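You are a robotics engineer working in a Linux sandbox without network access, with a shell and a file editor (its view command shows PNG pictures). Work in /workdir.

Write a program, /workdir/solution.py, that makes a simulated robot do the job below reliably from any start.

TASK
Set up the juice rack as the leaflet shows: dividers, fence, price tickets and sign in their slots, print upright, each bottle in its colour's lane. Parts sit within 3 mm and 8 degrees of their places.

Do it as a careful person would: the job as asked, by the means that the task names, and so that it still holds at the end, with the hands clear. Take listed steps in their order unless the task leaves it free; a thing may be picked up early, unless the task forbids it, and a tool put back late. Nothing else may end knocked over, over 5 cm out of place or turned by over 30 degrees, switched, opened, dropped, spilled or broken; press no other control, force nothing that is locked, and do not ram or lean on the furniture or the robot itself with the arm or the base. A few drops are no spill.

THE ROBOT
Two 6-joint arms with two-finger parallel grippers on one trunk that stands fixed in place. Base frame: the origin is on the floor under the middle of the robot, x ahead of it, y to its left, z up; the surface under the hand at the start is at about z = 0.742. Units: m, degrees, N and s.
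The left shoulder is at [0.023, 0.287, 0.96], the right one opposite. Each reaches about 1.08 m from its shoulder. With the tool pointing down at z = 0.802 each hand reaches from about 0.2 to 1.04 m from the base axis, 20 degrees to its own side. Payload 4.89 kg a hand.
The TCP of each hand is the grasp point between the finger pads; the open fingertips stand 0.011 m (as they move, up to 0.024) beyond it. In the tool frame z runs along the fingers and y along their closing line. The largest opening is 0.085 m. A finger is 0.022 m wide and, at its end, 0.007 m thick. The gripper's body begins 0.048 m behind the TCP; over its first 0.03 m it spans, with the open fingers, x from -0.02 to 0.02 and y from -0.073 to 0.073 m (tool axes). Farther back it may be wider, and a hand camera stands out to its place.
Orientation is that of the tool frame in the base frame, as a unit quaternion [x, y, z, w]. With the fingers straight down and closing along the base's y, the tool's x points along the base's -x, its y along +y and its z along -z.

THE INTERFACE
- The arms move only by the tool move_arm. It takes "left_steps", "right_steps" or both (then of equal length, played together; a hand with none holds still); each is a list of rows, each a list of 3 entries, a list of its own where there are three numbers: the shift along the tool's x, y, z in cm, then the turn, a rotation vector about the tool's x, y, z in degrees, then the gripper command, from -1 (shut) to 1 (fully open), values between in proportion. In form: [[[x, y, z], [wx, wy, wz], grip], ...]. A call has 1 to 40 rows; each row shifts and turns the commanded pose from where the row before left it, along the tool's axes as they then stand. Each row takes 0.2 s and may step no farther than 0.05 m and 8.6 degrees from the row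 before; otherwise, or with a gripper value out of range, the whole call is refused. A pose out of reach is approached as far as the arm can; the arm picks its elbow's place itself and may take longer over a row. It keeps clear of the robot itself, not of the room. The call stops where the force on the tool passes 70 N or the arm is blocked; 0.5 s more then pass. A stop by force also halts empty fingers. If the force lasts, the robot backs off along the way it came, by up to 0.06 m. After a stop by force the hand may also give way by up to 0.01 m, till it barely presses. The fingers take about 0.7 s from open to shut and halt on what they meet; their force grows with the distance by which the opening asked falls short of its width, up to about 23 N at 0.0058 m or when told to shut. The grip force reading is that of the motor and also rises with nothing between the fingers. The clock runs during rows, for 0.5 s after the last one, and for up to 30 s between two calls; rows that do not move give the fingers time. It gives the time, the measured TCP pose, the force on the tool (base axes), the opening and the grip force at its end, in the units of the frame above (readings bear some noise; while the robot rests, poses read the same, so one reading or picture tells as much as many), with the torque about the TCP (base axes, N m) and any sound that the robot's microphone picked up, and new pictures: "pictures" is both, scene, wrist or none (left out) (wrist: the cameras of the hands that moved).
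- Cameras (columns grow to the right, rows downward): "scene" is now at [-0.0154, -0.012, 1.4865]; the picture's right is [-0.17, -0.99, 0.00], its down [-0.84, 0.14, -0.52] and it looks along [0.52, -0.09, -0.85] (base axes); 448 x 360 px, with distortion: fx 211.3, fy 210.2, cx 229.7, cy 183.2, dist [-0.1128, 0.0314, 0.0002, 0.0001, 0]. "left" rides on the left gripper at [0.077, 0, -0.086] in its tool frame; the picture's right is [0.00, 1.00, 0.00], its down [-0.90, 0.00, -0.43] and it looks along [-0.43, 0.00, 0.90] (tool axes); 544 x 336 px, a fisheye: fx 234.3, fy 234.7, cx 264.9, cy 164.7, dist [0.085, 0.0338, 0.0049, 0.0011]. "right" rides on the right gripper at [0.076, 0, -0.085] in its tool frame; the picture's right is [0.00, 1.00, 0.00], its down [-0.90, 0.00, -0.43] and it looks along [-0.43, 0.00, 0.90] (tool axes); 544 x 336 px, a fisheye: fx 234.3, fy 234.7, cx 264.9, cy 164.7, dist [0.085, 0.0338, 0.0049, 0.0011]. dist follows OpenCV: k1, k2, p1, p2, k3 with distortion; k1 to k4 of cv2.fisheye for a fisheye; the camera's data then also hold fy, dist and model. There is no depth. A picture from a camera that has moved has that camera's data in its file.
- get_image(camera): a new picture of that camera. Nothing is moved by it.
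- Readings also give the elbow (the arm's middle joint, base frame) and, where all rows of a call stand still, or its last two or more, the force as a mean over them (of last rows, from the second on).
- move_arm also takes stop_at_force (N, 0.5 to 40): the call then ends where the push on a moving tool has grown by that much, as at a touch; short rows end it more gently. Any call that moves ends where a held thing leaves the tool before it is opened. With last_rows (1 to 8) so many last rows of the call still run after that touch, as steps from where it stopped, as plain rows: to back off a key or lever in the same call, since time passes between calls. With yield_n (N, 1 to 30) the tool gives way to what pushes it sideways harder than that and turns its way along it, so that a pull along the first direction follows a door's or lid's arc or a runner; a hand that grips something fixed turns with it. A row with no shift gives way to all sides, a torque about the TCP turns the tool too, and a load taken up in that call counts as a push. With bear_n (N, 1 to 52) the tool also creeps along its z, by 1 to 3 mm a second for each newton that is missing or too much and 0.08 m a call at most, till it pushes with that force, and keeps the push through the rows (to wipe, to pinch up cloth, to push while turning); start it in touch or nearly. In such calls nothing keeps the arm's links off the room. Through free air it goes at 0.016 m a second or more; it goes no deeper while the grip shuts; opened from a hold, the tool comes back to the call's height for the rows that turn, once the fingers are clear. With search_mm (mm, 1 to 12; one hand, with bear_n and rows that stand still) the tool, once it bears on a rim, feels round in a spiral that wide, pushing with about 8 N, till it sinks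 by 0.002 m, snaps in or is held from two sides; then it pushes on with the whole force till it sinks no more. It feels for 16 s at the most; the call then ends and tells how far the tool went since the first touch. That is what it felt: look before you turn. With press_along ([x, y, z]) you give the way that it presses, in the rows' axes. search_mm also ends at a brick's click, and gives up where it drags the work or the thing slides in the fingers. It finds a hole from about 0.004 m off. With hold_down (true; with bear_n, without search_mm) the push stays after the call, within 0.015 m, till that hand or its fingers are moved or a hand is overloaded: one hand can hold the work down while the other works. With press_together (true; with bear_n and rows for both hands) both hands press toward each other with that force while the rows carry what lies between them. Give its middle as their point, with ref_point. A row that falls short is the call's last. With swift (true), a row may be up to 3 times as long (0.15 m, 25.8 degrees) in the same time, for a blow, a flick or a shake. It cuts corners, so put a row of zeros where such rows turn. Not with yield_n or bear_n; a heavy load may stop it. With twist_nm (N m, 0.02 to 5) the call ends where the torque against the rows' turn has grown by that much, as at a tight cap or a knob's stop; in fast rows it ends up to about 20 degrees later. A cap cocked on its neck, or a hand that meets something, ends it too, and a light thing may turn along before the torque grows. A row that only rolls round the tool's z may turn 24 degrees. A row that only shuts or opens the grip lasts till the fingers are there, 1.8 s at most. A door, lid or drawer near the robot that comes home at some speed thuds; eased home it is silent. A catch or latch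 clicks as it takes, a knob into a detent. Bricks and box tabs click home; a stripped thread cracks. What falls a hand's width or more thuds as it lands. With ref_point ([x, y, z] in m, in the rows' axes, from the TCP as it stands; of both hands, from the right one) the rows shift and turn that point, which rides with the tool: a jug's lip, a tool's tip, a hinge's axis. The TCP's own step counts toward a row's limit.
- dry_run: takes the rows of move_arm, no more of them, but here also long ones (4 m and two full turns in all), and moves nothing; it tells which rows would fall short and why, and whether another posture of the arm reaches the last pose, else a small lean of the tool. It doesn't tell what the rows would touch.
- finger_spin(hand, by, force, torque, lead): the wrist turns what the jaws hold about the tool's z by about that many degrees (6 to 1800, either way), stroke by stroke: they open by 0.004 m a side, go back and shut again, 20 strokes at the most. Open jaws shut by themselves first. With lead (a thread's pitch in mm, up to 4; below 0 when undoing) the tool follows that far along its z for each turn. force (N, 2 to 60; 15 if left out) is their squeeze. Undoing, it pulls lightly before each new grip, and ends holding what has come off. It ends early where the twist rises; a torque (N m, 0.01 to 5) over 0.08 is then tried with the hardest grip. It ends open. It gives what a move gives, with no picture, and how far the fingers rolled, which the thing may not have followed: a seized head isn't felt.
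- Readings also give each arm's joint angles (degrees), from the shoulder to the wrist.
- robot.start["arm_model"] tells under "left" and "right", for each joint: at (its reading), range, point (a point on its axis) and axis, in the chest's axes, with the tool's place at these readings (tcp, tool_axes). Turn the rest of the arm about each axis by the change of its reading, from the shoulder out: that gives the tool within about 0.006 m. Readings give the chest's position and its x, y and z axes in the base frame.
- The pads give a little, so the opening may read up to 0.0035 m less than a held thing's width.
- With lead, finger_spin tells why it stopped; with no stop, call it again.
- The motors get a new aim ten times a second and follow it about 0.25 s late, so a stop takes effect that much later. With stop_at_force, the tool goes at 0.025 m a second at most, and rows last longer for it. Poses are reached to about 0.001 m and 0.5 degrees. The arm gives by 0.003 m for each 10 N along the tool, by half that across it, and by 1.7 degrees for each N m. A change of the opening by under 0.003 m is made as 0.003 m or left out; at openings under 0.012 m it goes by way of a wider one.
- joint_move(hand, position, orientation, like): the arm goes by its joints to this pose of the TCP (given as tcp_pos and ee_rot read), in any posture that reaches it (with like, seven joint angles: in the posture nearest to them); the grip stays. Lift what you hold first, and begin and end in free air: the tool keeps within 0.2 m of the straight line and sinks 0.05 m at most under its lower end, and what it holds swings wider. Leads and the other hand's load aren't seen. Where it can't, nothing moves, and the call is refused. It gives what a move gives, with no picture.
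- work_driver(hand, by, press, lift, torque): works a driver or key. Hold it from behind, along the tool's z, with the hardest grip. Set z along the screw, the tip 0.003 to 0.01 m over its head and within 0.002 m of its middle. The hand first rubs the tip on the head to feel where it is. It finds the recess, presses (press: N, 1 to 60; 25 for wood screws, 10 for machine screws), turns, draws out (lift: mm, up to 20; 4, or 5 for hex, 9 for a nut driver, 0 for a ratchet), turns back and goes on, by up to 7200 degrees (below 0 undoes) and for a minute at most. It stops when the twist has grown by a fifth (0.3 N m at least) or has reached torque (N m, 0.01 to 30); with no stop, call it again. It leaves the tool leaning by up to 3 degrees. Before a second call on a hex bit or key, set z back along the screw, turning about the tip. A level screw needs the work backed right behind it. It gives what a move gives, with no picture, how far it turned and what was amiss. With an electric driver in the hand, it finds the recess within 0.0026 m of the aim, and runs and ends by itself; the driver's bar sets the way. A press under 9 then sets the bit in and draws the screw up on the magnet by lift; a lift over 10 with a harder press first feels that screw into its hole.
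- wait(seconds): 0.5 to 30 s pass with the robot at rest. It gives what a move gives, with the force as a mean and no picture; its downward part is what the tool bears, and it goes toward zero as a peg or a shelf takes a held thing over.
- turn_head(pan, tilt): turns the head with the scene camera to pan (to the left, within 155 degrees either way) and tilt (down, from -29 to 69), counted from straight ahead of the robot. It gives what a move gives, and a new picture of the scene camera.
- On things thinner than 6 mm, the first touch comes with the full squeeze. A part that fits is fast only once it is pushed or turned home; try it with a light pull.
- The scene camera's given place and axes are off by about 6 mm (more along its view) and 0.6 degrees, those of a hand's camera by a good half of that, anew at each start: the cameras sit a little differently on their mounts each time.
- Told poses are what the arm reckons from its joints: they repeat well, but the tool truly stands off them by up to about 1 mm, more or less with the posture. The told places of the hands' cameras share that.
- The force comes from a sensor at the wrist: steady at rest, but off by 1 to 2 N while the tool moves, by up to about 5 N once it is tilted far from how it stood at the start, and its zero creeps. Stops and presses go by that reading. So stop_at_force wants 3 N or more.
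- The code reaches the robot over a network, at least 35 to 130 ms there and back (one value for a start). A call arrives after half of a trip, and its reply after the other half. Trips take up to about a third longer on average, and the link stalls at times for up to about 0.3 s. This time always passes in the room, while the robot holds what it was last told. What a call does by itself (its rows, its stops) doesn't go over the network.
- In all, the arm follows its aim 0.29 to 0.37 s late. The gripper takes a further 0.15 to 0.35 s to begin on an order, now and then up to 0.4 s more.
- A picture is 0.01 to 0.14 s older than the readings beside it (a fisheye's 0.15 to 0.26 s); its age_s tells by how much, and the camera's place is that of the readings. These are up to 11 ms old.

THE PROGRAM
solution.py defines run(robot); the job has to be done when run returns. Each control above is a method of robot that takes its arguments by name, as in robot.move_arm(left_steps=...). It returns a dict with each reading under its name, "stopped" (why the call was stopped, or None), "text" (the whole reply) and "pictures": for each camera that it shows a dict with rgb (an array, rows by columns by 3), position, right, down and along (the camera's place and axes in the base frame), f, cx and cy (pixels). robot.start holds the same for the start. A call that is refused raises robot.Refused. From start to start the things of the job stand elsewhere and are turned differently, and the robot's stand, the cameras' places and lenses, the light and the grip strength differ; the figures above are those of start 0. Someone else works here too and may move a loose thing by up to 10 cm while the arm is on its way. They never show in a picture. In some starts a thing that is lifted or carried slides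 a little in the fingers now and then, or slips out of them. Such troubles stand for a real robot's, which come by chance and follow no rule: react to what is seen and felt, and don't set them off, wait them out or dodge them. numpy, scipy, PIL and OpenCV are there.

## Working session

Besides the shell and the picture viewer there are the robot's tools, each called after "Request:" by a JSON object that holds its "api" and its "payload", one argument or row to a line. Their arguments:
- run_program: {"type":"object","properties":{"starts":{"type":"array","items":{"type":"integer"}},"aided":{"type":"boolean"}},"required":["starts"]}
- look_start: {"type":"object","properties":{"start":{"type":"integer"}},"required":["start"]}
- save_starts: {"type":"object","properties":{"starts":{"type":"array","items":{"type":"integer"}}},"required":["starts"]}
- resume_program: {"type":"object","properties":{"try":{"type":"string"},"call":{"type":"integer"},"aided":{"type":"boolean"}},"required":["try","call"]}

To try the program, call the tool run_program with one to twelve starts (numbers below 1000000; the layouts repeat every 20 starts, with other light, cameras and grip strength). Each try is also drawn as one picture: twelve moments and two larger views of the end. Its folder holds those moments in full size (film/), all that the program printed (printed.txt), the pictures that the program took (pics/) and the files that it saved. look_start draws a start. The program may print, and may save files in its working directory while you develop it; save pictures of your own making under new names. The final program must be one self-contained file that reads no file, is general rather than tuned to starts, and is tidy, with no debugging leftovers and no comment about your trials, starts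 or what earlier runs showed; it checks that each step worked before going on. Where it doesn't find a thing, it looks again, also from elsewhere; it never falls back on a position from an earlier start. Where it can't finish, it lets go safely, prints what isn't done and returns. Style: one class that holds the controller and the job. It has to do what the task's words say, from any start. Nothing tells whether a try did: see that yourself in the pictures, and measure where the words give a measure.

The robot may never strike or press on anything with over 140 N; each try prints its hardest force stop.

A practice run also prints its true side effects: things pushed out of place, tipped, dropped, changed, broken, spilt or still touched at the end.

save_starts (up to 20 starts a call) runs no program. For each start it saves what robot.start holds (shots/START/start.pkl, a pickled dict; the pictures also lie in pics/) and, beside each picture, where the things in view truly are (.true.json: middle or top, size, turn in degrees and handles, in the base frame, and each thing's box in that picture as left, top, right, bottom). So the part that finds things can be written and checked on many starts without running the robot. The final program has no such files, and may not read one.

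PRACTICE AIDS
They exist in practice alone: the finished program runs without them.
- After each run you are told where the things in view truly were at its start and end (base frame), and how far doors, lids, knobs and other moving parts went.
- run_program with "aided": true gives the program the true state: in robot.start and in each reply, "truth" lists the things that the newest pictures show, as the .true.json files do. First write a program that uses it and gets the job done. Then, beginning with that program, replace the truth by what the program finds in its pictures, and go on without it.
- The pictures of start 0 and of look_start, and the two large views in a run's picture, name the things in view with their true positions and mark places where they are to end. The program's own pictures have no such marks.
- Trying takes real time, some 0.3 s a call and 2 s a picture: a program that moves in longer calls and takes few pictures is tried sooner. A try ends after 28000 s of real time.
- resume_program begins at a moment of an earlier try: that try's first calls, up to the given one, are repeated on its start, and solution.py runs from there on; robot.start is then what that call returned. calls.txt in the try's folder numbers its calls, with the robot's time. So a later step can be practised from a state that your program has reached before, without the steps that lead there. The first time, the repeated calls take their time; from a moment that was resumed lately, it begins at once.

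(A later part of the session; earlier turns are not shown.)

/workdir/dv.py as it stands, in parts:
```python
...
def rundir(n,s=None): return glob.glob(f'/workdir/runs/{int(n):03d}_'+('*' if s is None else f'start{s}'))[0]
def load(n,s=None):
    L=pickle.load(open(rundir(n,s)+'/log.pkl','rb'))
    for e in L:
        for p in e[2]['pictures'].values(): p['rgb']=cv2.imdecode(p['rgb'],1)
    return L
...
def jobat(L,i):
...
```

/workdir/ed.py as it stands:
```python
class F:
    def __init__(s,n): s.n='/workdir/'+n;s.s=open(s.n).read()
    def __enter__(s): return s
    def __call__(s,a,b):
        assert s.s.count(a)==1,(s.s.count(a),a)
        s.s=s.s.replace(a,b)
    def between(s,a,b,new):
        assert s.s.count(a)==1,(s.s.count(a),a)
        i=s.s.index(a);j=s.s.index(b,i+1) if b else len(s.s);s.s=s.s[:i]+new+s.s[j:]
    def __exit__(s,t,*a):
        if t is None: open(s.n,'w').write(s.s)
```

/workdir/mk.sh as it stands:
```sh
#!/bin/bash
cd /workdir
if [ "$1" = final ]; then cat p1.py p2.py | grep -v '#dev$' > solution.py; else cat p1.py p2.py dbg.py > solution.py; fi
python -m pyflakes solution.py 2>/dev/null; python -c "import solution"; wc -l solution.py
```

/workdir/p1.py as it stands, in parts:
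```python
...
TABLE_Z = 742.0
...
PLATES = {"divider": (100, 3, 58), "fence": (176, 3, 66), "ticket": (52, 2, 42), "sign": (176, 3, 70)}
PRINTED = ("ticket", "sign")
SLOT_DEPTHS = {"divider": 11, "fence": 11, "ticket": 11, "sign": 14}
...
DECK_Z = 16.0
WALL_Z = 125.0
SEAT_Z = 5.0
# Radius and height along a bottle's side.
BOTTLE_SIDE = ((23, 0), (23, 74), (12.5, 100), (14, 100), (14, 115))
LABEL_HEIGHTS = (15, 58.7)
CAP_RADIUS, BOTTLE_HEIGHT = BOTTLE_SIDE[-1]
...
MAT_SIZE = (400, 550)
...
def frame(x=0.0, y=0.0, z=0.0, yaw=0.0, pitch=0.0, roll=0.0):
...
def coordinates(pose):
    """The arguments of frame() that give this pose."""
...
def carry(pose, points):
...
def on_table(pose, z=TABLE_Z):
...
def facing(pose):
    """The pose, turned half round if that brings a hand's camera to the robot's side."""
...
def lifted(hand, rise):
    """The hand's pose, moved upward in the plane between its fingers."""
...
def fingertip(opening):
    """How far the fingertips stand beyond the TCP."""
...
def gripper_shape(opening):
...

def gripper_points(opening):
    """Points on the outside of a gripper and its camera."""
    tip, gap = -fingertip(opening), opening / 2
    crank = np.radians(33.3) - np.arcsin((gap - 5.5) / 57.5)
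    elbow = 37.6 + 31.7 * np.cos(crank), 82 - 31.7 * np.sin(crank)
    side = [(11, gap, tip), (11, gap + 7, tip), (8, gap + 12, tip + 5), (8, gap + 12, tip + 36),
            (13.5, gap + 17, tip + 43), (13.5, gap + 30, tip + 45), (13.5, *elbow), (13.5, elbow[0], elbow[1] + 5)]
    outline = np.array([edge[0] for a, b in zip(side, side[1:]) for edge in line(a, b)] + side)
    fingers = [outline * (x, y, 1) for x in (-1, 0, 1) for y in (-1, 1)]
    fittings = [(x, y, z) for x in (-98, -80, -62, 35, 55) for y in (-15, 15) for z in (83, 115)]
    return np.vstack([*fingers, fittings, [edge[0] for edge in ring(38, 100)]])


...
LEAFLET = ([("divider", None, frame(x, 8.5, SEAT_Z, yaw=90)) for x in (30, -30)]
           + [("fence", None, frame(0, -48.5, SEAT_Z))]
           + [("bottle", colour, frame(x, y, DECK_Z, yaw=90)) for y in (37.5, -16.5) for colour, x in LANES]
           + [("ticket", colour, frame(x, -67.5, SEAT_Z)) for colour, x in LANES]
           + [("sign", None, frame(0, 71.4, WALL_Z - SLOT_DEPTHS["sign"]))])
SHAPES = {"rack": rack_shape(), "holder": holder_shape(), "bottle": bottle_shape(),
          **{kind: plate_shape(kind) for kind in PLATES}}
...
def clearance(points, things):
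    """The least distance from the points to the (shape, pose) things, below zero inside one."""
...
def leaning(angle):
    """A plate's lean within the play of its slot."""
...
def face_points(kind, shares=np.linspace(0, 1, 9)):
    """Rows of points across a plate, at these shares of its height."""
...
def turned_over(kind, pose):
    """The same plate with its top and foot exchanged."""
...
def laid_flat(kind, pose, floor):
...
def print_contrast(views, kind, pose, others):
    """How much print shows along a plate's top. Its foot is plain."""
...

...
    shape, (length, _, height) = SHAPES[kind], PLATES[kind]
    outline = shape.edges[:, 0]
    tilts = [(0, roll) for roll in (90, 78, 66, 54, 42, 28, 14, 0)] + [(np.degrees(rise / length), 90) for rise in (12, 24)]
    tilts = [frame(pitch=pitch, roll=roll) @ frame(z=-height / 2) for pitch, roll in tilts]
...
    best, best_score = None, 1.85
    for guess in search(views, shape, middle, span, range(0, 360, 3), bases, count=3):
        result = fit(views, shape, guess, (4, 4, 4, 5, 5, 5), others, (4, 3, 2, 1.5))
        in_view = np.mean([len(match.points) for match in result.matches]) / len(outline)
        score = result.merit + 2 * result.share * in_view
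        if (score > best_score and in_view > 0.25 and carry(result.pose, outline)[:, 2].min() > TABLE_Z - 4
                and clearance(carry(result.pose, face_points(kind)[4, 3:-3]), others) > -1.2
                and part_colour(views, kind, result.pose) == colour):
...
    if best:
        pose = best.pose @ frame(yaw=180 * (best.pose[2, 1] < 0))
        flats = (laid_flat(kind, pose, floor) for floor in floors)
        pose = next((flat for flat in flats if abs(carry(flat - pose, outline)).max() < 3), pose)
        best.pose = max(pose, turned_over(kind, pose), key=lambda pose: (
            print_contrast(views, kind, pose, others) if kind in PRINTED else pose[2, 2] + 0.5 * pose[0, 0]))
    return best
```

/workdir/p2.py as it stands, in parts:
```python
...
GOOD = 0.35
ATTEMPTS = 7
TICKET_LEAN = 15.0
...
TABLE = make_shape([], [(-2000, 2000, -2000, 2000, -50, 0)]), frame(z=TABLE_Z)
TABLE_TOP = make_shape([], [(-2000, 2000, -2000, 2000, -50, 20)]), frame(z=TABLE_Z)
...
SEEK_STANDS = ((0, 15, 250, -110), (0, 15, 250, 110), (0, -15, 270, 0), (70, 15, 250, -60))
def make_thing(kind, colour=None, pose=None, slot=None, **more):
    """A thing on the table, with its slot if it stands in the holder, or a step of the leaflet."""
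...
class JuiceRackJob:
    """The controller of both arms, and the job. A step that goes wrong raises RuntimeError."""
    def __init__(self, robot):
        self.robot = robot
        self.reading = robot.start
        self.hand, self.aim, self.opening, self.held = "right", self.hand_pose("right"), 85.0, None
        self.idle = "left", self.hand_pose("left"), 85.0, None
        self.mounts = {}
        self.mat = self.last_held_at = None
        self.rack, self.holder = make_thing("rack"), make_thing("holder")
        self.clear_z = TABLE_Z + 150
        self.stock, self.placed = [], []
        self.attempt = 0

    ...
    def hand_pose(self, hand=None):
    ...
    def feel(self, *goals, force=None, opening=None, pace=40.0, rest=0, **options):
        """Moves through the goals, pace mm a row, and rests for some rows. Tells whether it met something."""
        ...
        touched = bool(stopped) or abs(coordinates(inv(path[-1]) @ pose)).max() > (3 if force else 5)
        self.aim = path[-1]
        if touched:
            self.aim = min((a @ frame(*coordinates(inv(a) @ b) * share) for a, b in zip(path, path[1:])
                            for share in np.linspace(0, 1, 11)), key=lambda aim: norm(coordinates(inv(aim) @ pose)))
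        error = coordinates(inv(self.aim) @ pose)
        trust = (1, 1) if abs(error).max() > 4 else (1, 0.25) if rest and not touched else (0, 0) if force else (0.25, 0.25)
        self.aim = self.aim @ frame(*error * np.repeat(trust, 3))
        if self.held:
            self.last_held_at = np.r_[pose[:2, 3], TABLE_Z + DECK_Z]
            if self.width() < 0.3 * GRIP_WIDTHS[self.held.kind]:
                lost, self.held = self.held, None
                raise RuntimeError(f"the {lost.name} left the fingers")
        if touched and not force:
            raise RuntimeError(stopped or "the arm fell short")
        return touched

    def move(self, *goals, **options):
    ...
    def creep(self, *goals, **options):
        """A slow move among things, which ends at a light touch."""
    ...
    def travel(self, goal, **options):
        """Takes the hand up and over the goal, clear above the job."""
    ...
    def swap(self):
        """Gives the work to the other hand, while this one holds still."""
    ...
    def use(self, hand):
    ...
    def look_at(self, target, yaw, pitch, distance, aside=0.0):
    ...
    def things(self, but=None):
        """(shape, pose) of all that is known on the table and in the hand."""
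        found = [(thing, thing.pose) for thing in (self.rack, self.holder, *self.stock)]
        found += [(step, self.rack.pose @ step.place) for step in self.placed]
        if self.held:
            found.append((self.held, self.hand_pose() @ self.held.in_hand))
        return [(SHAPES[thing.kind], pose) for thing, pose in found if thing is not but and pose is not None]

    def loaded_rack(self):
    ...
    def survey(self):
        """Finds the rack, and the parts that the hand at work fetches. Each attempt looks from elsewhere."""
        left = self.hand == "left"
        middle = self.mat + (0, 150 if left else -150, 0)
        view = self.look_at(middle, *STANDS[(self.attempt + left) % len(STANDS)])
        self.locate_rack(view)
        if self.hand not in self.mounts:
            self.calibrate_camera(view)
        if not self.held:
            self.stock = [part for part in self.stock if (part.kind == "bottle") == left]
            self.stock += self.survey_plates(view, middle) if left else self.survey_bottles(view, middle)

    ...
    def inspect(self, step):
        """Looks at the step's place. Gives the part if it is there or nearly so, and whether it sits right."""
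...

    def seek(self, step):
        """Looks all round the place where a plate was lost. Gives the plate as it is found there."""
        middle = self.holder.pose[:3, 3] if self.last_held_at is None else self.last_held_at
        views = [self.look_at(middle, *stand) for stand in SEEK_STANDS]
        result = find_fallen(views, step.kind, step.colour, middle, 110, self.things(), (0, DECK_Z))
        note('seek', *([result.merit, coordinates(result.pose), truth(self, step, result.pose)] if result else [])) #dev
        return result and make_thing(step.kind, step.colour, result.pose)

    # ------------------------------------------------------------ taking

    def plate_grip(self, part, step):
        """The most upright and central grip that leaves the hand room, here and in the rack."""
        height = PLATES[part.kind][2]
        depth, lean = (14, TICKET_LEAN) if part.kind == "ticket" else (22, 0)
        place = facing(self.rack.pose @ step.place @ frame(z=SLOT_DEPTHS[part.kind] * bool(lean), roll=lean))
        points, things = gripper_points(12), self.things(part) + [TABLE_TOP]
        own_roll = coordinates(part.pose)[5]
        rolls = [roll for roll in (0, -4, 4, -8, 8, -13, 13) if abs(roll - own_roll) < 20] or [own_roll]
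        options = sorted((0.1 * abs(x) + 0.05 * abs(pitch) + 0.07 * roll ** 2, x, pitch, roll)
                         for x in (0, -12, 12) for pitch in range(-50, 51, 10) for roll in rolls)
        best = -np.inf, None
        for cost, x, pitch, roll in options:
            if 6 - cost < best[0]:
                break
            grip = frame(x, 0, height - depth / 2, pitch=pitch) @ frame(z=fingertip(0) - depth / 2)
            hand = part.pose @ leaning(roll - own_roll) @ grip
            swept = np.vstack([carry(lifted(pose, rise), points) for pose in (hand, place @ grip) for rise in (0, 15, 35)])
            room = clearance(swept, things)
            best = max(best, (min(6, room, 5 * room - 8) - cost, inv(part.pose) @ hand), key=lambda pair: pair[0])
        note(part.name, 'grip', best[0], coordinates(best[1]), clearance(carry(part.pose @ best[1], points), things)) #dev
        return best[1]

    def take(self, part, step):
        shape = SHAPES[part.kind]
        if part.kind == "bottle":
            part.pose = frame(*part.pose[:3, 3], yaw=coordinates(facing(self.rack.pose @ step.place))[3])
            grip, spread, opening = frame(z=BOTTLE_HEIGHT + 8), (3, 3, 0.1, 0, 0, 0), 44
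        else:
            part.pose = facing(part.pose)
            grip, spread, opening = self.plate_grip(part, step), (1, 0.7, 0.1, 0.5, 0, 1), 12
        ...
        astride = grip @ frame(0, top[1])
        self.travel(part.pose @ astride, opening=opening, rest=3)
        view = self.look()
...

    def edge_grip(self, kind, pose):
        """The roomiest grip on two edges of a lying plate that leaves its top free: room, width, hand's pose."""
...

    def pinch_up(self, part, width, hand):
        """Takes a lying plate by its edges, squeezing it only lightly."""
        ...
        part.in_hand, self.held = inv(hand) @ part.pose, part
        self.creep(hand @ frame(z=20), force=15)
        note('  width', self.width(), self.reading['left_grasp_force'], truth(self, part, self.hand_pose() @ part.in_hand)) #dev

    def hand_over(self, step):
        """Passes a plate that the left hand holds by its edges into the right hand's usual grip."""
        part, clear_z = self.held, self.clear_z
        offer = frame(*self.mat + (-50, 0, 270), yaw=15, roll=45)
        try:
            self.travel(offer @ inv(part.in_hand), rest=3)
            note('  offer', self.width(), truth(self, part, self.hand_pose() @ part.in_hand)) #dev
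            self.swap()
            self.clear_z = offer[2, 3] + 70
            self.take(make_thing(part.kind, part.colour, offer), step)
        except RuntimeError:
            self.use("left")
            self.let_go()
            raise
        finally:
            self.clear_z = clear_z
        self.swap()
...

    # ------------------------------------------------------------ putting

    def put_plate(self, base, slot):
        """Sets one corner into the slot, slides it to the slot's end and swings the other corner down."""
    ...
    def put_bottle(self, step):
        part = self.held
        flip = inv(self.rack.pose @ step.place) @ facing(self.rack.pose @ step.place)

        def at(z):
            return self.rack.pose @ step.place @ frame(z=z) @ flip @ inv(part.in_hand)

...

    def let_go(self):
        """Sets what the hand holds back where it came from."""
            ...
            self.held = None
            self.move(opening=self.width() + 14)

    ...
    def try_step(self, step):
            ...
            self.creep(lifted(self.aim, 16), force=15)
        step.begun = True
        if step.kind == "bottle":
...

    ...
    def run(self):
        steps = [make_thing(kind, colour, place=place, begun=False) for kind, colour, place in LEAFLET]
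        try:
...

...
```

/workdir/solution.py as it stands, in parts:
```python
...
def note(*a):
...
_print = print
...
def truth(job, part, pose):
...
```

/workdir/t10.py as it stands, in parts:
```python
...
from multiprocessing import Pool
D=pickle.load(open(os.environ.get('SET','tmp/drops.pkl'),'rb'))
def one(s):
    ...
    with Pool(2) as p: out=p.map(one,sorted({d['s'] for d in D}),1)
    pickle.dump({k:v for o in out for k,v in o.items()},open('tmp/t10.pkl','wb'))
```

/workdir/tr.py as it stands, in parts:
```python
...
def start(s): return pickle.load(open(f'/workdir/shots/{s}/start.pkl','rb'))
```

```bash
cd /workdir && python - <<'E'
from ed import F
with F('p1.py') as r:
    r('''def find_fallen(views, kind, colour, middle, span, others, floors):
    """The best fit of a plate that lies, leans or stands on one of the floors, with its upper face toward +y."""''',
      '''def find_fallen(views, kind, colour, middle, span, others):
    """The pose of a plate that lies, leans or stands within span of the middle, with its upper face toward +y."""''')
    r('''    bases = [frame(z=TABLE_Z + floor - carry(tilt, outline)[:, 2].min()) @ tilt for tilt in tilts for floor in floors]
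''','''    rests = [(tilt, floor) for tilt in tilts for floor in (0, DECK_Z)] + [(tilts[0], floor) for floor in PERCHES]
    bases = [frame(z=TABLE_Z + floor - carry(tilt, outline)[:, 2].min()) @ tilt for tilt, floor in rests]
''')
    r.between('            best, best_score = result, score','','''            best, best_score = result.pose @ frame(yaw=180 * (result.pose[2, 1] < 0)), score
    if best is None:
        return None
    flats = [laid_flat(kind, best, floor) for floor in (0, DECK_Z)]
    best = next((flat for flat in flats if abs(carry(flat - best, outline)).max() < 3), best)
    return max(best, turned_over(kind, best), key=lambda pose: (
        print_contrast(views, kind, pose, others) if kind in PRINTED else pose[2, 2] + 0.3 * pose[0, 0]))
''')
    r('SEAT_Z = 5.0\n','SEAT_Z = 5.0\n# Heights at which a plate may come to lie on the dividers, the back wall or the bottles.\nPERCHES = (63.0, WALL_Z, 131.0)\n')
with F('p2.py') as r:
    r('ATTEMPTS = 7','ATTEMPTS = 9')
    r('self.mat = self.last_held_at = None','self.mat = self.last_seen = None')
    r('self.last_held_at = np.r_[pose[:2, 3], TABLE_Z + DECK_Z]','self.last_seen = pose')
    r.between('    def seek(self','    # ------------------------------------------------------------ taking','''    def seek(self, step):
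        """Looks all round for a lost plate: where it last was, then at the holder and the rack."""
        for place in (self.last_seen, self.holder.pose, self.rack.pose):
            middle = on_table(place, TABLE_Z + DECK_Z)[:3, 3] if place is not None else self.mat
            views = [self.look_at(middle, yaw - 8 * self.attempt, *stand) for yaw, *stand in SEEK_STANDS]
            pose = find_fallen(views, step.kind, step.colour, middle, 120, self.things())
            note('seek', middle, *([coordinates(pose), truth(self, step, pose)] if pose is not None else [])) #dev
            if pose is not None:
                self.last_seen = pose
                return make_thing(step.kind, step.colour, pose)
        return None

    def choose_part(self, step):
        """A part for the step. One that is missing from the stock comes first, as it may lie in the way."""
        spares = [part for part in self.stock if part.name == step.name]
        needed = sum((kind, colour) == (step.kind, step.colour) for kind, colour, _ in LEAFLET[len(self.placed):])
        stray = self.seek(step) if len(spares) < needed and self.attempt and step.kind in PLATES else None
        if not stray and not spares:
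            raise RuntimeError(f"no {step.name} is in sight")
        return stray or spares[0]

''')
    r.between('    def plate_grip(self','    def take(self','''    def plate_grip(self, part, step):
        """The deepest, most upright and central grip that leaves the hand room, here and in the rack."""
        height, own_roll = PLATES[part.kind][2], coordinates(part.pose)[5]
        depths, lean = ((14, 9), TICKET_LEAN) if part.kind == "ticket" else ((22, 9), 0)
        place = facing(self.rack.pose @ step.place @ frame(z=SLOT_DEPTHS[part.kind] * bool(lean), roll=lean))
        points, things = gripper_points(12), self.things(part) + [TABLE_TOP]
        rolls = [roll for roll in (0, -4, 4, -8, 8, -13, 13) if abs(roll - own_roll) < 20] or [own_roll]
        options = sorted((0.1 * abs(x) + 0.05 * abs(pitch) + 0.07 * roll ** 2 + 14 * (depth < depths[0]), x, pitch, roll, depth)
                         for x in (0, -12, 12) for pitch in range(-50, 51, 10) for roll in rolls for depth in depths)
        best = -np.inf, None
        for cost, x, pitch, roll, depth in options:
            if 6 - cost < best[0]:
                break
            grip = frame(x, 0, height - depth / 2, pitch=pitch) @ frame(z=fingertip(0) - depth / 2)
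            hands = [part.pose @ leaning(roll - own_roll) @ grip] + [place @ grip] * (part.kind == step.kind)
            swept = np.vstack([carry(lifted(hand, rise), points) for hand in hands for rise in (0, 15, 35)])
            room = clearance(swept, things)
            best = max(best, (min(6, room, 5 * room - 8) - cost, inv(part.pose) @ hands[0]), key=lambda pair: pair[0])
        note(part.name, 'grip', best[0], coordinates(best[1]), clearance(carry(part.pose @ best[1], points), things)) #dev
        return best[1]

''')
    r.between('    def edge_grip(self','    def pinch_up','''    # ------------------------------------------------------------ fallen plates

    def edge_grips(self, kind, pose, room):
        """(width, hand's pose) of the grips on two edges of a lying plate that have this much room."""
        length, thickness, height = PLATES[kind]
        options = [(length, 0, 90)] * (length < 75)
        options += [(height, end * x, 0) for x in (*np.arange(34, length / 2 - 10, 18), length / 2 - 5) for end in (-1, 1)]
        things, grips = self.things() + [TABLE], []
        for width, x, yaw in options:
            hand = facing(pose @ frame(x, fingertip(width + 6) - thickness / 2, height / 2, roll=-90) @ frame(yaw=yaw))
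            swept = np.vstack([carry(hand @ frame(z=rise), gripper_points(width + 6)) for rise in (6, 30)])
            if clearance(swept, things) > room:
                grips.append((width, hand))
        return grips

    def way_out(self, part):
        """The shortest shift that brings a lying plate to where it can be gripped."""
        points, things = face_points(part.kind).reshape(-1, 3), self.things()
        above = carry(part.pose, points) + (0, 0, 3)
        least = min(0, clearance(above, things) - 0.3)
        ways = [frame(yaw=yaw)[:3, 0] for yaw in coordinates(part.pose)[3] + np.arange(0, 360, 15)]
        for distance in range(5, 200, 3):
            ways = [way for way in ways if clearance(above + way * distance, things) > least
                    and (abs(above.mean(0) + way * distance - self.mat)[:2] < np.divide(MAT_SIZE, 2) + (-30, 10)).all()]
            for way in ways:
                below = np.r_[(above.mean(0) + way * distance)[:2], TABLE_Z + DECK_Z / 2]
                floor = DECK_Z if clearance(below[None], things) < -6 else 0
                goal = laid_flat(part.kind, frame(*way * distance) @ part.pose, floor)
                if clearance(carry(goal, points), things) > 0.5 and self.edge_grips(part.kind, goal, 3):
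                    return way * (distance + 2)
        raise RuntimeError(f"the {part.name} lies where the fingers cannot get at it")

    def slide(self, part, shift):
        """Slides a lying plate under the shut fingertips."""
        length, thickness, height = PLATES[part.kind]
        points, things = gripper_points(0), self.things()

        def worth(hand):
            swept = np.vstack([carry(hand, points) + share * shift + (0, 0, 4) for share in np.linspace(0, 1, 9)])
            off_middle = carry(hand, (0, 0, -fingertip(0))) - carry(part.pose, (0, 0, height / 2))
            return min(4, clearance(swept, things)) - 0.05 * norm(off_middle)

        spots = carry(part.pose, [(x * length, thickness / 2, z * height) for x in (-0.25, 0, 0.25) for z in (0.25, 0.5, 0.75)])
        hand = max((facing(frame(*spot + (0, 0, fingertip(0)), yaw=coordinates(part.pose)[3] + yaw))
                    for spot in spots for yaw in (0, 90, 45, -45)), key=worth)
        note('slide', shift, worth(hand), coordinates(inv(part.pose) @ hand)) #dev
        self.travel(hand, opening=0)
        self.creep(lifted(hand, 15))
        if self.feel(lifted(hand, -18), pace=2, force=3.5):
            self.feel(frame(*shift) @ self.aim, pace=2, force=20, bear_n=6)
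            note('   slid', coordinates(inv(hand) @ self.hand_pose()), truth(self, part, frame(*shift) @ part.pose)) #dev
        self.last_seen = self.aim
        self.move(lifted(self.aim, 30), pace=10)

    def raise_by(self, prop, part, step):
        """Pushes a plate that leans on its neighbour in the holder upright with that neighbour."""
        self.stock.append(part)
        self.take(prop, step)
        self.creep(lifted(self.aim, 16), force=15)
        arc = [carry(on_table(part.pose) @ frame(roll=roll), (0, 0, PLATES[part.kind][2]))
               for roll in np.linspace(coordinates(part.pose)[5], 0, 9)]
        self.feel(*[frame(*top - arc[0]) @ self.aim for top in arc], force=8, pace=3, rest=3)
        note('   raised', truth(self, part, on_table(part.pose, 746))) #dev
        self.let_go()

''')
    r('''    # ------------------------------------------------------------ putting
''','''    def recover(self, part, step):
        """Takes up a fallen plate, or else shifts it so that the next attempt can."""
        grips = self.edge_grips(part.kind, part.pose, 0.5)
        top = carry(part.pose, face_points(part.kind)[-1])
        props = [other for other in self.stock if other.slot is not None and clearance(top, [(SHAPES[other.kind], other.pose)]) < 4]
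        note('recover', len(grips), len(props)) #dev
        if props and part.pose[2, 2] > 0.4:
            self.raise_by(max(props, key=lambda prop: PLATES[prop.kind][0]), part, step)
            raise RuntimeError(f"the {part.name} had to be stood up first")
        if not grips:
            self.slide(part, self.way_out(part))
            raise RuntimeError(f"the {part.name} had to be slid into the open first")
        if "right" not in self.mounts:
            self.use("right")
            self.survey()
            self.use("left")
        self.pinch_up(part, *grips[(self.attempt - 1) % len(grips)])
        self.hand_over(step)

    # ------------------------------------------------------------ putting
''')
    r.between('''        if not self.held:
            self.use("right" if''','        step.begun = True','''        if self.held and self.held.name != step.name:
            self.let_go()
        if not self.held:
            self.use("right" if step.kind == "bottle" else "left")
        if self.attempt or self.hand not in self.mounts:
            self.survey()
        if not self.held:
            part, sits = self.inspect(step) if step.begun else (None, False)
            if sits:
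                return True
            part = part or self.choose_part(step)
            if part.pose[2, 2] > 0.85:
                self.take(part, step)
                self.creep(lifted(self.aim, 16), force=15)
            else:
                self.recover(part, step)
''')
    r('''        return [(SHAPES[thing.kind], pose) for thing, pose in found if thing is not but and pose is not None]
''','''        _, other_hand, opening, _ = self.idle
        return [(gripper_shape(opening), other_hand)] + [
            (SHAPES[thing.kind], pose) for thing, pose in found if thing is not but and pose is not None]
''')
    r('''        note('  width', self.width(), self.reading['left_grasp_force'], truth(self, part, self.hand_pose() @ part.in_hand)) #dev
''','''        note('  width', self.width(), self.reading['left_grasp_force'], truth(self, part, self.hand_pose() @ part.in_hand)) #dev
        if self.width() < width - 1.5:
            raise RuntimeError(f"the fingers missed the {part.name}")
''')
    r('''        self.creep(hand @ frame(z=20), force=15)
''','''        self.creep(hand @ frame(z=20), force=15, rest=2)
''')
    r.between('    def hand_over','    def recover','''    def hand_over(self, step):
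        """Passes a plate that the left hand holds by its edges into the right hand's usual grip."""
        part = self.held
        offer = frame(*self.mat + (-50, 0, 270), yaw=15, roll=45)
        self.travel(offer @ inv(part.in_hand), rest=3)
        note('  offer', self.width(), truth(self, part, self.hand_pose() @ part.in_hand)) #dev
        self.swap()
        self.take(make_thing(part.kind, part.colour, offer), step)
        self.swap()
        self.held = None
        self.move(opening=min(85, self.opening + 12))
        self.move(self.aim @ frame(z=60), pace=15)
        self.use("right")

''')
    r('''        self.pinch_up(part, *grips[(self.attempt - 1) % len(grips)])
        self.hand_over(step)
''','''        try:
            self.pinch_up(part, *grips[(self.attempt - 1) % len(grips)])
            self.hand_over(step)
        except RuntimeError:
            self.use("left")
            self.let_go()
            raise
''')
    r("self.travel(part.pose @ astride, opening=opening, rest=3)","self.travel(lifted(part.pose @ astride, 45), opening=opening, rest=3)")
    r('''        part = self.held
        if part.slot is not None:
            self.put_plate(self.holder, part.slot)
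        else:''','''        part = self.held
        if part and part.slot is not None:
            self.put_plate(self.holder, part.slot)
        elif part:''')
    r("self.move(opening=self.width() + 14)","self.move(opening=min(85, self.width() + 12))")
    r('''            if self.held:
                self.let_go()
            if self.mat''','''            self.let_go()
            if self.mat''')
with F('p1.py') as r:
    r('def gripper_points','@cache\ndef gripper_points')
E
cat > inj.py <<'E'

_rng = None; _seen = {}
_feel = JuiceRackJob.feel
def _inject(self, *goals, **kw):
    global _rng
    if _rng is None: _rng = np.random.default_rng(SEED + int(np.asarray(self.robot.start['pictures']['scene']['rgb']).sum()))
    k = len(self.placed); p = self.held
    if p and goals and p.kind == LEAFLET[k][0]:
        if k not in _seen: _seen[k] = _rng.choice(['lift', 'transit', 'down'], p=MODES) if _rng.random() < CHANCE[p.kind] else None
        mode = _seen[k]
        if (mode in ('lift', 'transit') and kw.get('pace') == 25) or (mode == 'down' and kw.get('pace') == 5 and kw.get('force') == 6):
            _seen[k] = None; mix = lambda a, b, u: frame(*coordinates(a) * (1 - u) + coordinates(b) * u)
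            off = frame(_rng.uniform(-2, 2), _rng.choice([-1, 1]) * _rng.uniform(1.5, 3.5)); u = _rng.uniform(.1, .9); nxt = []
            if mode == 'lift': _feel(self, mix(self.aim, goals[0], .4 + u / 2) @ off, pace=25)
            elif mode == 'down': _feel(self, mix(self.aim, goals[0], u * .8) @ off, pace=5)
            else:
                _feel(self, goals[0], mix(goals[0], goals[1], u * .6), pace=25); nxt = [goals[1]]
            self.held = None; _feel(self, *nxt, opening=self.width() + 5, pace=15, rest=3); self.last_seen = self.aim
            note('INJECT', p.name, mode)
            raise RuntimeError(f'[injected {mode}]')
    return _feel(self, *goals, **kw)
JuiceRackJob.feel = _inject
def print(*a):
    note('PRINT', *a)
    if 'Giving' in a[0]: _print(a[0][:70])
E
./mk.sh; cat > t11.py <<'E'
from dv import *
import solution as S
S.note=lambda *a:None
D=pickle.load(open('tmp/drops.pkl','rb'));O=pickle.load(open('tmp/t10.pkl','rb'));Ls={}
for k,d in enumerate(D):
    r=O[k]
    if r is None or r.pose[2,2]>.85: continue
    L=Ls.setdefault(d['s'],None) or pickle.load(open(rundir(16,d['s'])+'/log.pkl','rb'));Ls[d['s']]=L
    j=jobat(L,d['i']);j.idle=('right',frame(500,-500,1100),85,None);p=S.make_thing(d['kind'],d['colour'],r.pose);t0=time.time()
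    g=j.edge_grips(p.kind,p.pose,.5)
    try: w=None if g else j.way_out(p)
    except RuntimeError: w='stuck'
    print(k,p.kind,coordinates(p.pose)[3:].round(),len(g),w,round(time.time()-t0,1))
E
python t11.py
```

```text
1184 solution.py
0 divider [180.  -0.  57.] 0 [-4.96 -4.94  0.  ] 0.0
1 divider [180.  -0.  57.] 0 stuck 0.7
2 ticket [-0.  0. 90.] 1 None 0.0
4 sign [-176.   -0.   78.] 4 None 0.0
5 divider [-179.   -0.   57.] 0 [-3.38 -6.13 -0.  ] 0.0
6 divider [-73.  13.  92.] 2 None 0.0
8 ticket [ 7.  0. 86.] 2 None 0.0
9 ticket [22.  1. 86.] 3 None 0.0
10 ticket [150.  -0.  90.] 1 None 0.0
12 divider [-6.  0. 90.] 4 None 0.0
15 ticket [ 10. -13.  80.] 1 None 0.0
17 ticket [180.   0.  90.] 3 None 0.0
19 divider [ 10.  -3. 110.] 0 [-172.24  -30.93    0.  ] 0.4
23 ticket [-0.  0. 90.] 3 None 0.0
24 ticket [ 3.  0. 90.] 1 None 0.0
25 sign [-170.    0.   90.] 5 None 0.0
26 divider [44.  0. 90.] 0 [27.99 -0.57  0.  ] 0.1
27 divider [-12.  -2.  90.] 0 [ 6.84 -1.51 -0.  ] 0.0
30 ticket [-178.   -1.  113.] 3 None 0.0
33 fence [178.   0.  52.] 0 [-6.99  0.27  0.  ] 0.1
34 ticket [-11.   0.  90.] 1 None 0.0
35 ticket [-1.  0. 90.] 1 None 0.0
```

```bash
cd /workdir && python - <<'E'
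from ed import F
with F('p2.py') as r:
    r('for rise in (6, 30)]','for rise in (3.5, 30)]')
    r('''        grips = self.edge_grips(part.kind, part.pose, 0.5)
''','''        grips = self.edge_grips(part.kind, part.pose, 0.5)[step.pinches:2]
''')
    r('''        if not grips:
''','''        step.pinches = step.pinches + 1 if grips else 0
        if not grips:
''')
    r('*grips[(self.attempt - 1) % len(grips)]','*grips[0]')
    r('begun=False)','begun=False, pinches=0)')
E
./mk.sh; (echo "SEED=1;CHANCE=dict(divider=.6,fence=.7,ticket=.6,sign=.8,bottle=0);MODES=(.45,.3,.25)"; cat inj.py) >> solution.py
```

```text
1185 solution.py
```

Request:
{"api": "run_program", "payload": {
  "starts": [0,3,4,5,7,9,11,14],
  "aided": true
}}

```text
start 0: the program ran to its end; ended at 757 s after 268 calls; force stops 0; side effects: none; picture: runs/022_start0/film.png
truly, at the start (base frame, m): grey juice rack middle [0.497, -0.022, 0.804], turned -6.0 degrees; red sign middle [0.469, 0.215, 0.781], turned 0.0 degrees; clear fence middle [0.469, 0.17, 0.779], turned 0.0 degrees; white divider middle [0.507, 0.125, 0.775], turned 0.0 degrees; white divider middle [0.394, 0.125, 0.775], turned 0.0 degrees; pink price ticket middle [0.304, 0.125, 0.767], turned 0.0 degrees; yellow price ticket middle [0.324, 0.215, 0.767], turned 0.0 degrees; green price ticket middle [0.324, 0.17, 0.767], turned 0.0 degrees; pink juice bottle middle [0.458, -0.16, 0.803], turned -105.0 degrees; pink juice bottle middle [0.335, -0.23, 0.803], turned -96.0 degrees; yellow juice bottle middle [0.398, -0.228, 0.803], turned -88.0 degrees; yellow juice bottle middle [0.332, -0.164, 0.803], turned -62.0 degrees; green juice bottle middle [0.461, -0.225, 0.803], turned -71.0 degrees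; green juice bottle middle [0.395, -0.162, 0.803], turned -79.0 degrees; grey parts holder middle [0.419, 0.17, 0.75], turned -90.0 degrees; silver foot middle [0.514, 0.295, 0.761], turned 90.0 degrees
truly, at the end (base frame, m): grey juice rack middle [0.497, -0.022, 0.804], turned -6.0 degrees; red sign middle [0.469, 0.215, 0.781], turned 0.0 degrees; clear fence middle [0.469, 0.17, 0.779], turned 0.0 degrees; white divider middle [0.529, -0.017, 0.776], turned 84.0 degrees; white divider middle [0.461, -0.004, 0.759], turned 87.0 degrees; pink price ticket middle [0.304, 0.125, 0.767], turned 0.0 degrees; yellow price ticket middle [0.324, 0.215, 0.767], turned 0.0 degrees; green price ticket middle [0.324, 0.17, 0.767], turned 0.0 degrees; pink juice bottle middle [0.458, -0.16, 0.803], turned -105.0 degrees; pink juice bottle middle [0.335, -0.23, 0.803], turned -96.0 degrees; yellow juice bottle middle [0.398, -0.228, 0.803], turned -88.0 degrees; yellow juice bottle middle [0.332, -0.164, 0.803], turned -62.0 degrees; green juice bottle middle [0.461, -0.225, 0.803], turned -71.0 degrees; green juice bottle middle [0.395, -0.162, 0.803], turned -79.0 degrees; silver stem middle [0.55, 0.438, 0.796], turned 90.0 degrees; red ticket holder middle [0.522, 0.382, 0.766], turned 180.0 degrees
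Giving up: the divider could not be put in its place. Not done: divide
real 1323

start 3: the program ran to its end; ended at 714 s after 248 calls; force stops 0; side effects: none; picture: runs/022_start3/film.png
truly, at the start (base frame, m): grey juice rack middle [0.452, -0.087, 0.804], turned 75.0 degrees; red sign middle [0.479, 0.161, 0.781], turned 3.0 degrees; clear fence middle [0.482, 0.116, 0.779], turned 3.0 degrees; white divider middle [0.522, 0.072, 0.775], turned 3.0 degrees; white divider middle [0.409, 0.067, 0.775], turned 3.0 degrees; pink price ticket middle [0.319, 0.063, 0.767], turned 3.0 degrees; yellow price ticket middle [0.335, 0.154, 0.767], turned 3.0 degrees; green price ticket middle [0.337, 0.109, 0.767], turned 3.0 degrees; pink juice bottle middle [0.532, -0.247, 0.803], turned -107.0 degrees; pink juice bottle middle [0.406, -0.313, 0.803], turned -98.0 degrees; yellow juice bottle middle [0.469, -0.313, 0.803], turned -90.0 degrees; yellow juice bottle middle [0.406, -0.247, 0.803], turned -64.0 degrees; green juice bottle middle [0.532, -0.313, 0.803], turned -73.0 degrees; green juice bottle middle [0.469, -0.247, 0.803], turned -81.0 degrees; orange t-shirt middle [0.681, -0.48, 0.762], its own corners (two of the hem, then the upper outer ends) [[0.631, -0.503, 0.743], [0.685, -0.474, 0.742], [0.714, -0.542, 0.741], [0.637, -0.365, 0.741]], the middle of its top edge [0.726, -0.445, 0.742], 22% lying open; bottle tray middle [0.469, -0.28, 0.756], turned -90.0 degrees
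truly, at the end (base frame, m): grey juice rack middle [0.451, -0.091, 0.804], turned 74.0 degrees; red sign middle [0.481, 0.16, 0.781], turned 3.0 degrees; clear fence middle [0.484, 0.115, 0.779], turned 3.0 degrees; white divider middle [0.54, 0.015, 0.753], turned -15.0 degrees; white divider middle [0.41, 0.067, 0.775], turned 3.0 degrees; pink price ticket middle [0.32, 0.063, 0.767], turned 3.0 degrees; yellow price ticket middle [0.336, 0.153, 0.767], turned 3.0 degrees; green price ticket middle [0.338, 0.108, 0.767], turned 3.0 degrees; pink juice bottle middle [0.532, -0.247, 0.803], turned -107.0 degrees; pink juice bottle middle [0.406, -0.313, 0.803], turned -98.0 degrees; yellow juice bottle middle [0.469, -0.313, 0.803], turned -90.0 degrees; yellow juice bottle middle [0.406, -0.247, 0.803], turned -64.0 degrees; green juice bottle middle [0.532, -0.313, 0.803], turned -73.0 degrees; green juice bottle middle [0.469, -0.247, 0.803], turned -81.0 degrees; silver stem middle [0.6, 0.388, 0.796], turned 90.0 degrees; red ticket holder middle [0.572, 0.332, 0.766], turned -180.0 degrees
Giving up: the divider could not be put in its place. Not done: divide
real 1364

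start 4: the program ran to its end; ended at 669 s after 244 calls; force stops 0; side effects: none; picture: runs/022_start4/film.png
truly, at the start (base frame, m): grey juice rack middle [0.583, 0.001, 0.804], turned 169.0 degrees; red sign middle [0.588, 0.236, 0.781], turned -2.0 degrees; clear fence middle [0.587, 0.191, 0.779], turned -2.0 degrees; white divider middle [0.623, 0.145, 0.775], turned -2.0 degrees; white divider middle [0.51, 0.148, 0.775], turned -2.0 degrees; pink price ticket middle [0.42, 0.151, 0.767], turned -2.0 degrees; yellow price ticket middle [0.443, 0.241, 0.767], turned -2.0 degrees; green price ticket middle [0.442, 0.196, 0.767], turned -2.0 degrees; pink juice bottle middle [0.532, -0.147, 0.803], turned -107.0 degrees; pink juice bottle middle [0.406, -0.213, 0.803], turned -98.0 degrees; yellow juice bottle middle [0.469, -0.213, 0.803], turned -90.0 degrees; yellow juice bottle middle [0.406, -0.147, 0.803], turned -64.0 degrees; green juice bottle middle [0.532, -0.213, 0.803], turned -73.0 degrees; green juice bottle middle [0.469, -0.147, 0.803], turned -81.0 degrees; grey parts holder middle [0.537, 0.193, 0.75], turned -92.0 degrees; silver foot middle [0.564, 0.345, 0.761], turned 90.0 degrees
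truly, at the end (base frame, m): grey juice rack middle [0.583, 0.001, 0.804], turned 169.0 degrees; red sign middle [0.589, 0.235, 0.781], turned -2.0 degrees; clear fence middle [0.588, 0.192, 0.779], turned -2.0 degrees; white divider middle [0.552, -0.002, 0.776], turned 79.0 degrees; white divider middle [0.72, 0.106, 0.743], turned -89.0 degrees; pink price ticket middle [0.421, 0.151, 0.767], turned -2.0 degrees; yellow price ticket middle [0.444, 0.24, 0.767], turned -2.0 degrees; green price ticket middle [0.442, 0.195, 0.767], turned -2.0 degrees; pink juice bottle middle [0.532, -0.147, 0.803], turned -107.0 degrees; pink juice bottle middle [0.406, -0.213, 0.803], turned -98.0 degrees; yellow juice bottle middle [0.469, -0.213, 0.803], turned -90.0 degrees; yellow juice bottle middle [0.406, -0.147, 0.803], turned -64.0 degrees; green juice bottle middle [0.532, -0.213, 0.803], turned -73.0 degrees; green juice bottle middle [0.469, -0.147, 0.803], turned -81.0 degrees; silver stem middle [0.6, 0.488, 0.796], turned 90.0 degrees; folded orange t-shirt middle [0.399, -0.375, 0.771], turned -89.0 degrees
Giving up: the divider could not be put in its place. Not done: divide
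real 1268

start 5: the program ran to its end; ended at 864 s after 387 calls; force stops 0; side effects: none; picture: runs/022_start5/film.png
truly, at the start (base frame, m): grey juice rack middle [0.44, -0.032, 0.804], turned -14.0 degrees; red sign middle [0.569, 0.202, 0.781], turned -2.0 degrees; clear fence middle [0.567, 0.157, 0.779], turned -2.0 degrees; white divider middle [0.604, 0.111, 0.775], turned -2.0 degrees; white divider middle [0.491, 0.114, 0.775], turned -2.0 degrees; pink price ticket middle [0.401, 0.117, 0.767], turned -2.0 degrees; yellow price ticket middle [0.424, 0.207, 0.767], turned -2.0 degrees; green price ticket middle [0.422, 0.162, 0.767], turned -2.0 degrees; pink juice bottle middle [0.573, -0.18, 0.803], turned -104.0 degrees; pink juice bottle middle [0.451, -0.252, 0.803], turned -95.0 degrees; yellow juice bottle middle [0.513, -0.249, 0.803], turned -87.0 degrees; yellow juice bottle middle [0.447, -0.187, 0.803], turned -61.0 degrees; green juice bottle middle [0.576, -0.246, 0.803], turned -70.0 degrees; green juice bottle middle [0.51, -0.183, 0.803], turned -78.0 degrees; bottle tray middle [0.512, -0.216, 0.756], turned -87.0 degrees; folded orange t-shirt middle [0.399, -0.425, 0.771], turned -89.0 degrees
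truly, at the end (base frame, m): grey juice rack middle [0.44, -0.032, 0.804], turned -14.0 degrees; red sign middle [0.569, 0.202, 0.781], turned -2.0 degrees; clear fence middle [0.428, -0.079, 0.78], turned -14.0 degrees; white divider middle [0.471, -0.03, 0.776], turned 76.0 degrees; white divider middle [0.414, -0.016, 0.776], turned 76.0 degrees; pink price ticket middle [0.403, 0.111, 0.759], turned -4.0 degrees; yellow price ticket middle [0.425, -0.096, 0.768], turned -14.0 degrees; green price ticket middle [0.482, -0.113, 0.768], turned -14.0 degrees; pink juice bottle middle [0.378, -0.033, 0.815], turned -104.0 degrees; pink juice bottle middle [0.392, 0.02, 0.815], turned -95.0 degrees; yellow juice bottle middle [0.436, -0.048, 0.815], turned -87.0 degrees; yellow juice bottle middle [0.45, 0.005, 0.815], turned -61.0 degrees; green juice bottle middle [0.494, -0.062, 0.815], turned -70.0 degrees; green juice bottle middle [0.509, -0.009, 0.815], turned -78.0 degrees; silver stem middle [0.6, 0.438, 0.796], turned 90.0 degrees; red ticket holder middle [0.572, 0.382, 0.766], turned 180.0 degrees
Giving up: the pink ticket could not be put in its place. Not done: pi
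real 1526

start 7: the program ran to its end; ended at 2108 s after 798 calls; force stops 0; side effects: none; picture: runs/022_start7/film.png
truly, at the start (base frame, m): grey juice rack middle [0.493, -0.001, 0.804], turned -88.0 degrees; red sign middle [0.497, 0.242, 0.781], turned -2.0 degrees; clear fence middle [0.495, 0.197, 0.779], turned -2.0 degrees; white divider middle [0.531, 0.15, 0.775], turned -2.0 degrees; white divider middle [0.418, 0.155, 0.775], turned -2.0 degrees; pink price ticket middle [0.328, 0.158, 0.767], turned -2.0 degrees; yellow price ticket middle [0.352, 0.247, 0.767], turned -2.0 degrees; green price ticket middle [0.35, 0.202, 0.767], turned -2.0 degrees; pink juice bottle middle [0.532, -0.147, 0.803], turned -107.0 degrees; pink juice bottle middle [0.406, -0.213, 0.803], turned -98.0 degrees; yellow juice bottle middle [0.469, -0.213, 0.803], turned -90.0 degrees; yellow juice bottle middle [0.406, -0.147, 0.803], turned -64.0 degrees; green juice bottle middle [0.532, -0.213, 0.803], turned -73.0 degrees; green juice bottle middle [0.469, -0.147, 0.803], turned -81.0 degrees; orange t-shirt middle [0.681, -0.38, 0.762], its own corners (two of the hem, then the upper outer ends) [[0.631, -0.403, 0.743], [0.685, -0.374, 0.742], [0.713, -0.442, 0.741], [0.637, -0.265, 0.741]], the middle of its top edge [0.726, -0.345, 0.742], 22% lying open; grey parts holder middle [0.445, 0.199, 0.75], turned -92.0 degrees
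truly, at the end (base frame, m): grey juice rack middle [0.493, -0.001, 0.804], turned -88.0 degrees; red sign middle [0.498, 0.241, 0.781], turned -2.0 degrees; clear fence middle [0.445, -0.003, 0.78], turned -88.0 degrees; white divider middle [0.503, -0.031, 0.776], turned 2.0 degrees; white divider middle [0.502, 0.029, 0.776], turned 2.0 degrees; pink price ticket middle [0.329, 0.159, 0.767], turned -2.0 degrees; yellow price ticket middle [0.352, 0.227, 0.759], turned 2.0 degrees; green price ticket middle [0.428, -0.063, 0.768], turned 92.0 degrees; pink juice bottle middle [0.475, 0.058, 0.815], turned -111.0 degrees; pink juice bottle middle [0.529, 0.059, 0.815], turned -98.0 degrees; yellow juice bottle middle [0.477, -0.001, 0.815], turned -90.0 degrees; yellow juice bottle middle [0.531, -0.001, 0.815], turned -64.0 degrees; green juice bottle middle [0.478, -0.062, 0.815], turned -73.0 degrees; green juice bottle middle [0.533, -0.061, 0.815], turned -81.0 degrees; silver stem middle [0.6, 0.488, 0.796], turned 90.0 degrees; red ticket holder middle [0.572, 0.432, 0.766], turned -180.0 degrees
Giving up: the yellow ticket could not be put in its place. Not done: 
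real 3078

start 9: the program ran to its end; ended at 834 s after 375 calls; force stops 0; side effects: none; picture: runs/022_start9/film.png
truly, at the start (base frame, m): grey juice rack middle [0.45, -0.117, 0.804], turned -87.0 degrees; red sign middle [0.469, 0.115, 0.781], turned 0.0 degrees; clear fence middle [0.469, 0.07, 0.779], turned 0.0 degrees; white divider middle [0.507, 0.025, 0.775], turned 0.0 degrees; white divider middle [0.394, 0.025, 0.775], turned 0.0 degrees; pink price ticket middle [0.304, 0.025, 0.767], turned 0.0 degrees; yellow price ticket middle [0.324, 0.115, 0.767], turned 0.0 degrees; green price ticket middle [0.324, 0.07, 0.767], turned 0.0 degrees; pink juice bottle middle [0.485, -0.286, 0.803], turned -111.0 degrees; pink juice bottle middle [0.355, -0.343, 0.803], turned -102.0 degrees; yellow juice bottle middle [0.418, -0.348, 0.803], turned -94.0 degrees; yellow juice bottle middle [0.359, -0.277, 0.803], turned -68.0 degrees; green juice bottle middle [0.481, -0.352, 0.803], turned -77.0 degrees; green juice bottle middle [0.422, -0.282, 0.803], turned -85.0 degrees; grey parts holder middle [0.419, 0.07, 0.75], turned -90.0 degrees; silver foot middle [0.514, 0.195, 0.761], turned 90.0 degrees
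truly, at the end (base frame, m): grey juice rack middle [0.45, -0.117, 0.804], turned -87.0 degrees; red sign middle [0.469, 0.116, 0.781], turned 0.0 degrees; clear fence middle [0.402, -0.12, 0.78], turned -87.0 degrees; white divider middle [0.461, -0.146, 0.776], turned 3.0 degrees; white divider middle [0.458, -0.086, 0.776], turned 3.0 degrees; pink price ticket middle [0.305, 0.027, 0.767], turned 0.0 degrees; yellow price ticket middle [0.325, 0.116, 0.767], turned 0.0 degrees; green price ticket middle [0.323, 0.056, 0.759], turned -2.0 degrees; pink juice bottle middle [0.485, -0.055, 0.815], turned -112.0 degrees; pink juice bottle middle [0.43, -0.058, 0.815], turned -102.0 degrees; yellow juice bottle middle [0.434, -0.118, 0.815], turned -94.0 degrees; yellow juice bottle middle [0.488, -0.114, 0.815], turned -68.0 degrees; green juice bottle middle [0.438, -0.177, 0.815], turned -77.0 degrees; green juice bottle middle [0.491, -0.175, 0.815], turned -84.0 degrees; silver stem middle [0.55, 0.338, 0.796], turned 90.0 degrees; red ticket holder middle [0.522, 0.282, 0.766], turned -180.0 degrees
Giving up: the green ticket could not be put in its place. Not done: g
real 1496

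start 11: the program ran to its end; ended at 1191 s after 398 calls; force stops 0; side effects: none; picture: runs/022_start11/film.png
truly, at the start (base frame, m): grey juice rack middle [0.51, -0.001, 0.804], turned -174.0 degrees; red sign middle [0.469, 0.215, 0.781], turned 0.0 degrees; clear fence middle [0.469, 0.17, 0.779], turned 0.0 degrees; white divider middle [0.507, 0.125, 0.775], turned 0.0 degrees; white divider middle [0.394, 0.125, 0.775], turned 0.0 degrees; pink price ticket middle [0.304, 0.125, 0.767], turned 0.0 degrees; yellow price ticket middle [0.324, 0.215, 0.767], turned 0.0 degrees; green price ticket middle [0.324, 0.17, 0.767], turned 0.0 degrees; pink juice bottle middle [0.514, -0.173, 0.803], turned -102.0 degrees; pink juice bottle middle [0.394, -0.25, 0.803], turned -93.0 degrees; yellow juice bottle middle [0.457, -0.244, 0.803], turned -85.0 degrees; yellow juice bottle middle [0.389, -0.184, 0.803], turned -59.0 degrees; green juice bottle middle [0.52, -0.239, 0.803], turned -68.0 degrees; green juice bottle middle [0.451, -0.179, 0.803], turned -76.0 degrees; rack leaflet middle [0.8, -0.038, 0.873], turned -91.0 degrees; silver foot middle [0.514, 0.295, 0.761], turned 90.0 degrees
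truly, at the end (base frame, m): grey juice rack middle [0.51, -0.001, 0.804], turned -174.0 degrees; red sign middle [0.469, 0.215, 0.781], turned 0.0 degrees; clear fence middle [0.451, 0.125, 0.791], turned 0.0 degrees; white divider middle [0.481, -0.013, 0.776], turned -84.0 degrees; white divider middle [0.541, -0.007, 0.776], turned -84.0 degrees; pink price ticket middle [0.304, 0.125, 0.767], turned 0.0 degrees; yellow price ticket middle [0.324, 0.215, 0.767], turned 0.0 degrees; green price ticket middle [0.324, 0.17, 0.767], turned 0.0 degrees; pink juice bottle middle [0.514, -0.173, 0.803], turned -102.0 degrees; pink juice bottle middle [0.394, -0.25, 0.803], turned -93.0 degrees; yellow juice bottle middle [0.457, -0.244, 0.803], turned -85.0 degrees; yellow juice bottle middle [0.389, -0.184, 0.803], turned -59.0 degrees; green juice bottle middle [0.52, -0.239, 0.803], turned -68.0 degrees; green juice bottle middle [0.451, -0.179, 0.803], turned -76.0 degrees; silver stem middle [0.55, 0.438, 0.796], turned 90.0 degrees; red ticket holder middle [0.522, 0.382, 0.766], turned 180.0 degrees
Giving up: the fence could not be put in its place. Not done: fence, g
real 2187

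start 14: the program ran to its end; ended at 536 s after 228 calls; force stops 0; side effects: none; picture: runs/022_start14/film.png
truly, at the start (base frame, m): grey juice rack middle [0.493, -0.04, 0.804], turned -11.0 degrees; red sign middle [0.484, 0.208, 0.781], turned -1.0 degrees; clear fence middle [0.483, 0.163, 0.779], turned -1.0 degrees; white divider middle [0.52, 0.117, 0.775], turned -1.0 degrees; white divider middle [0.407, 0.119, 0.775], turned -1.0 degrees; pink price ticket middle [0.317, 0.121, 0.767], turned -1.0 degrees; yellow price ticket middle [0.339, 0.211, 0.767], turned -1.0 degrees; green price ticket middle [0.338, 0.166, 0.767], turned -1.0 degrees; pink juice bottle middle [0.494, -0.192, 0.803], turned -107.0 degrees; pink juice bottle middle [0.367, -0.257, 0.803], turned -98.0 degrees; yellow juice bottle middle [0.43, -0.257, 0.803], turned -90.0 degrees; yellow juice bottle middle [0.368, -0.191, 0.803], turned -64.0 degrees; green juice bottle middle [0.493, -0.258, 0.803], turned -73.0 degrees; green juice bottle middle [0.431, -0.191, 0.803], turned -81.0 degrees; orange t-shirt middle [0.631, -0.43, 0.762], its own corners (two of the hem, then the upper outer ends) [[0.58, -0.453, 0.743], [0.635, -0.424, 0.742], [0.663, -0.492, 0.741], [0.587, -0.315, 0.741]], the middle of its top edge [0.676, -0.395, 0.742], 22% lying open; silver foot middle [0.514, 0.295, 0.761], turned 90.0 degrees
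truly, at the end (base frame, m): grey juice rack middle [0.493, -0.04, 0.804], turned -11.0 degrees; red sign middle [0.485, 0.206, 0.781], turned -1.0 degrees; clear fence middle [0.485, 0.16, 0.779], turned -1.0 degrees; white divider middle [0.525, -0.037, 0.776], turned 79.0 degrees; white divider middle [0.422, 0.093, 0.758], turned 28.0 degrees; pink price ticket middle [0.318, 0.12, 0.767], turned -2.0 degrees; yellow price ticket middle [0.34, 0.209, 0.767], turned -2.0 degrees; green price ticket middle [0.339, 0.164, 0.767], turned -2.0 degrees; pink juice bottle middle [0.494, -0.192, 0.803], turned -107.0 degrees; pink juice bottle middle [0.367, -0.257, 0.803], turned -98.0 degrees; yellow juice bottle middle [0.43, -0.257, 0.803], turned -90.0 degrees; yellow juice bottle middle [0.368, -0.191, 0.803], turned -64.0 degrees; green juice bottle middle [0.493, -0.258, 0.803], turned -73.0 degrees; green juice bottle middle [0.431, -0.191, 0.803], turned -81.0 degrees; silver stem middle [0.55, 0.438, 0.796], turned 90.0 degrees; red ticket holder middle [0.522, 0.382, 0.766], turned 180.0 degrees
Giving up: the divider could not be put in its place. Not done: divide
real 932
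```

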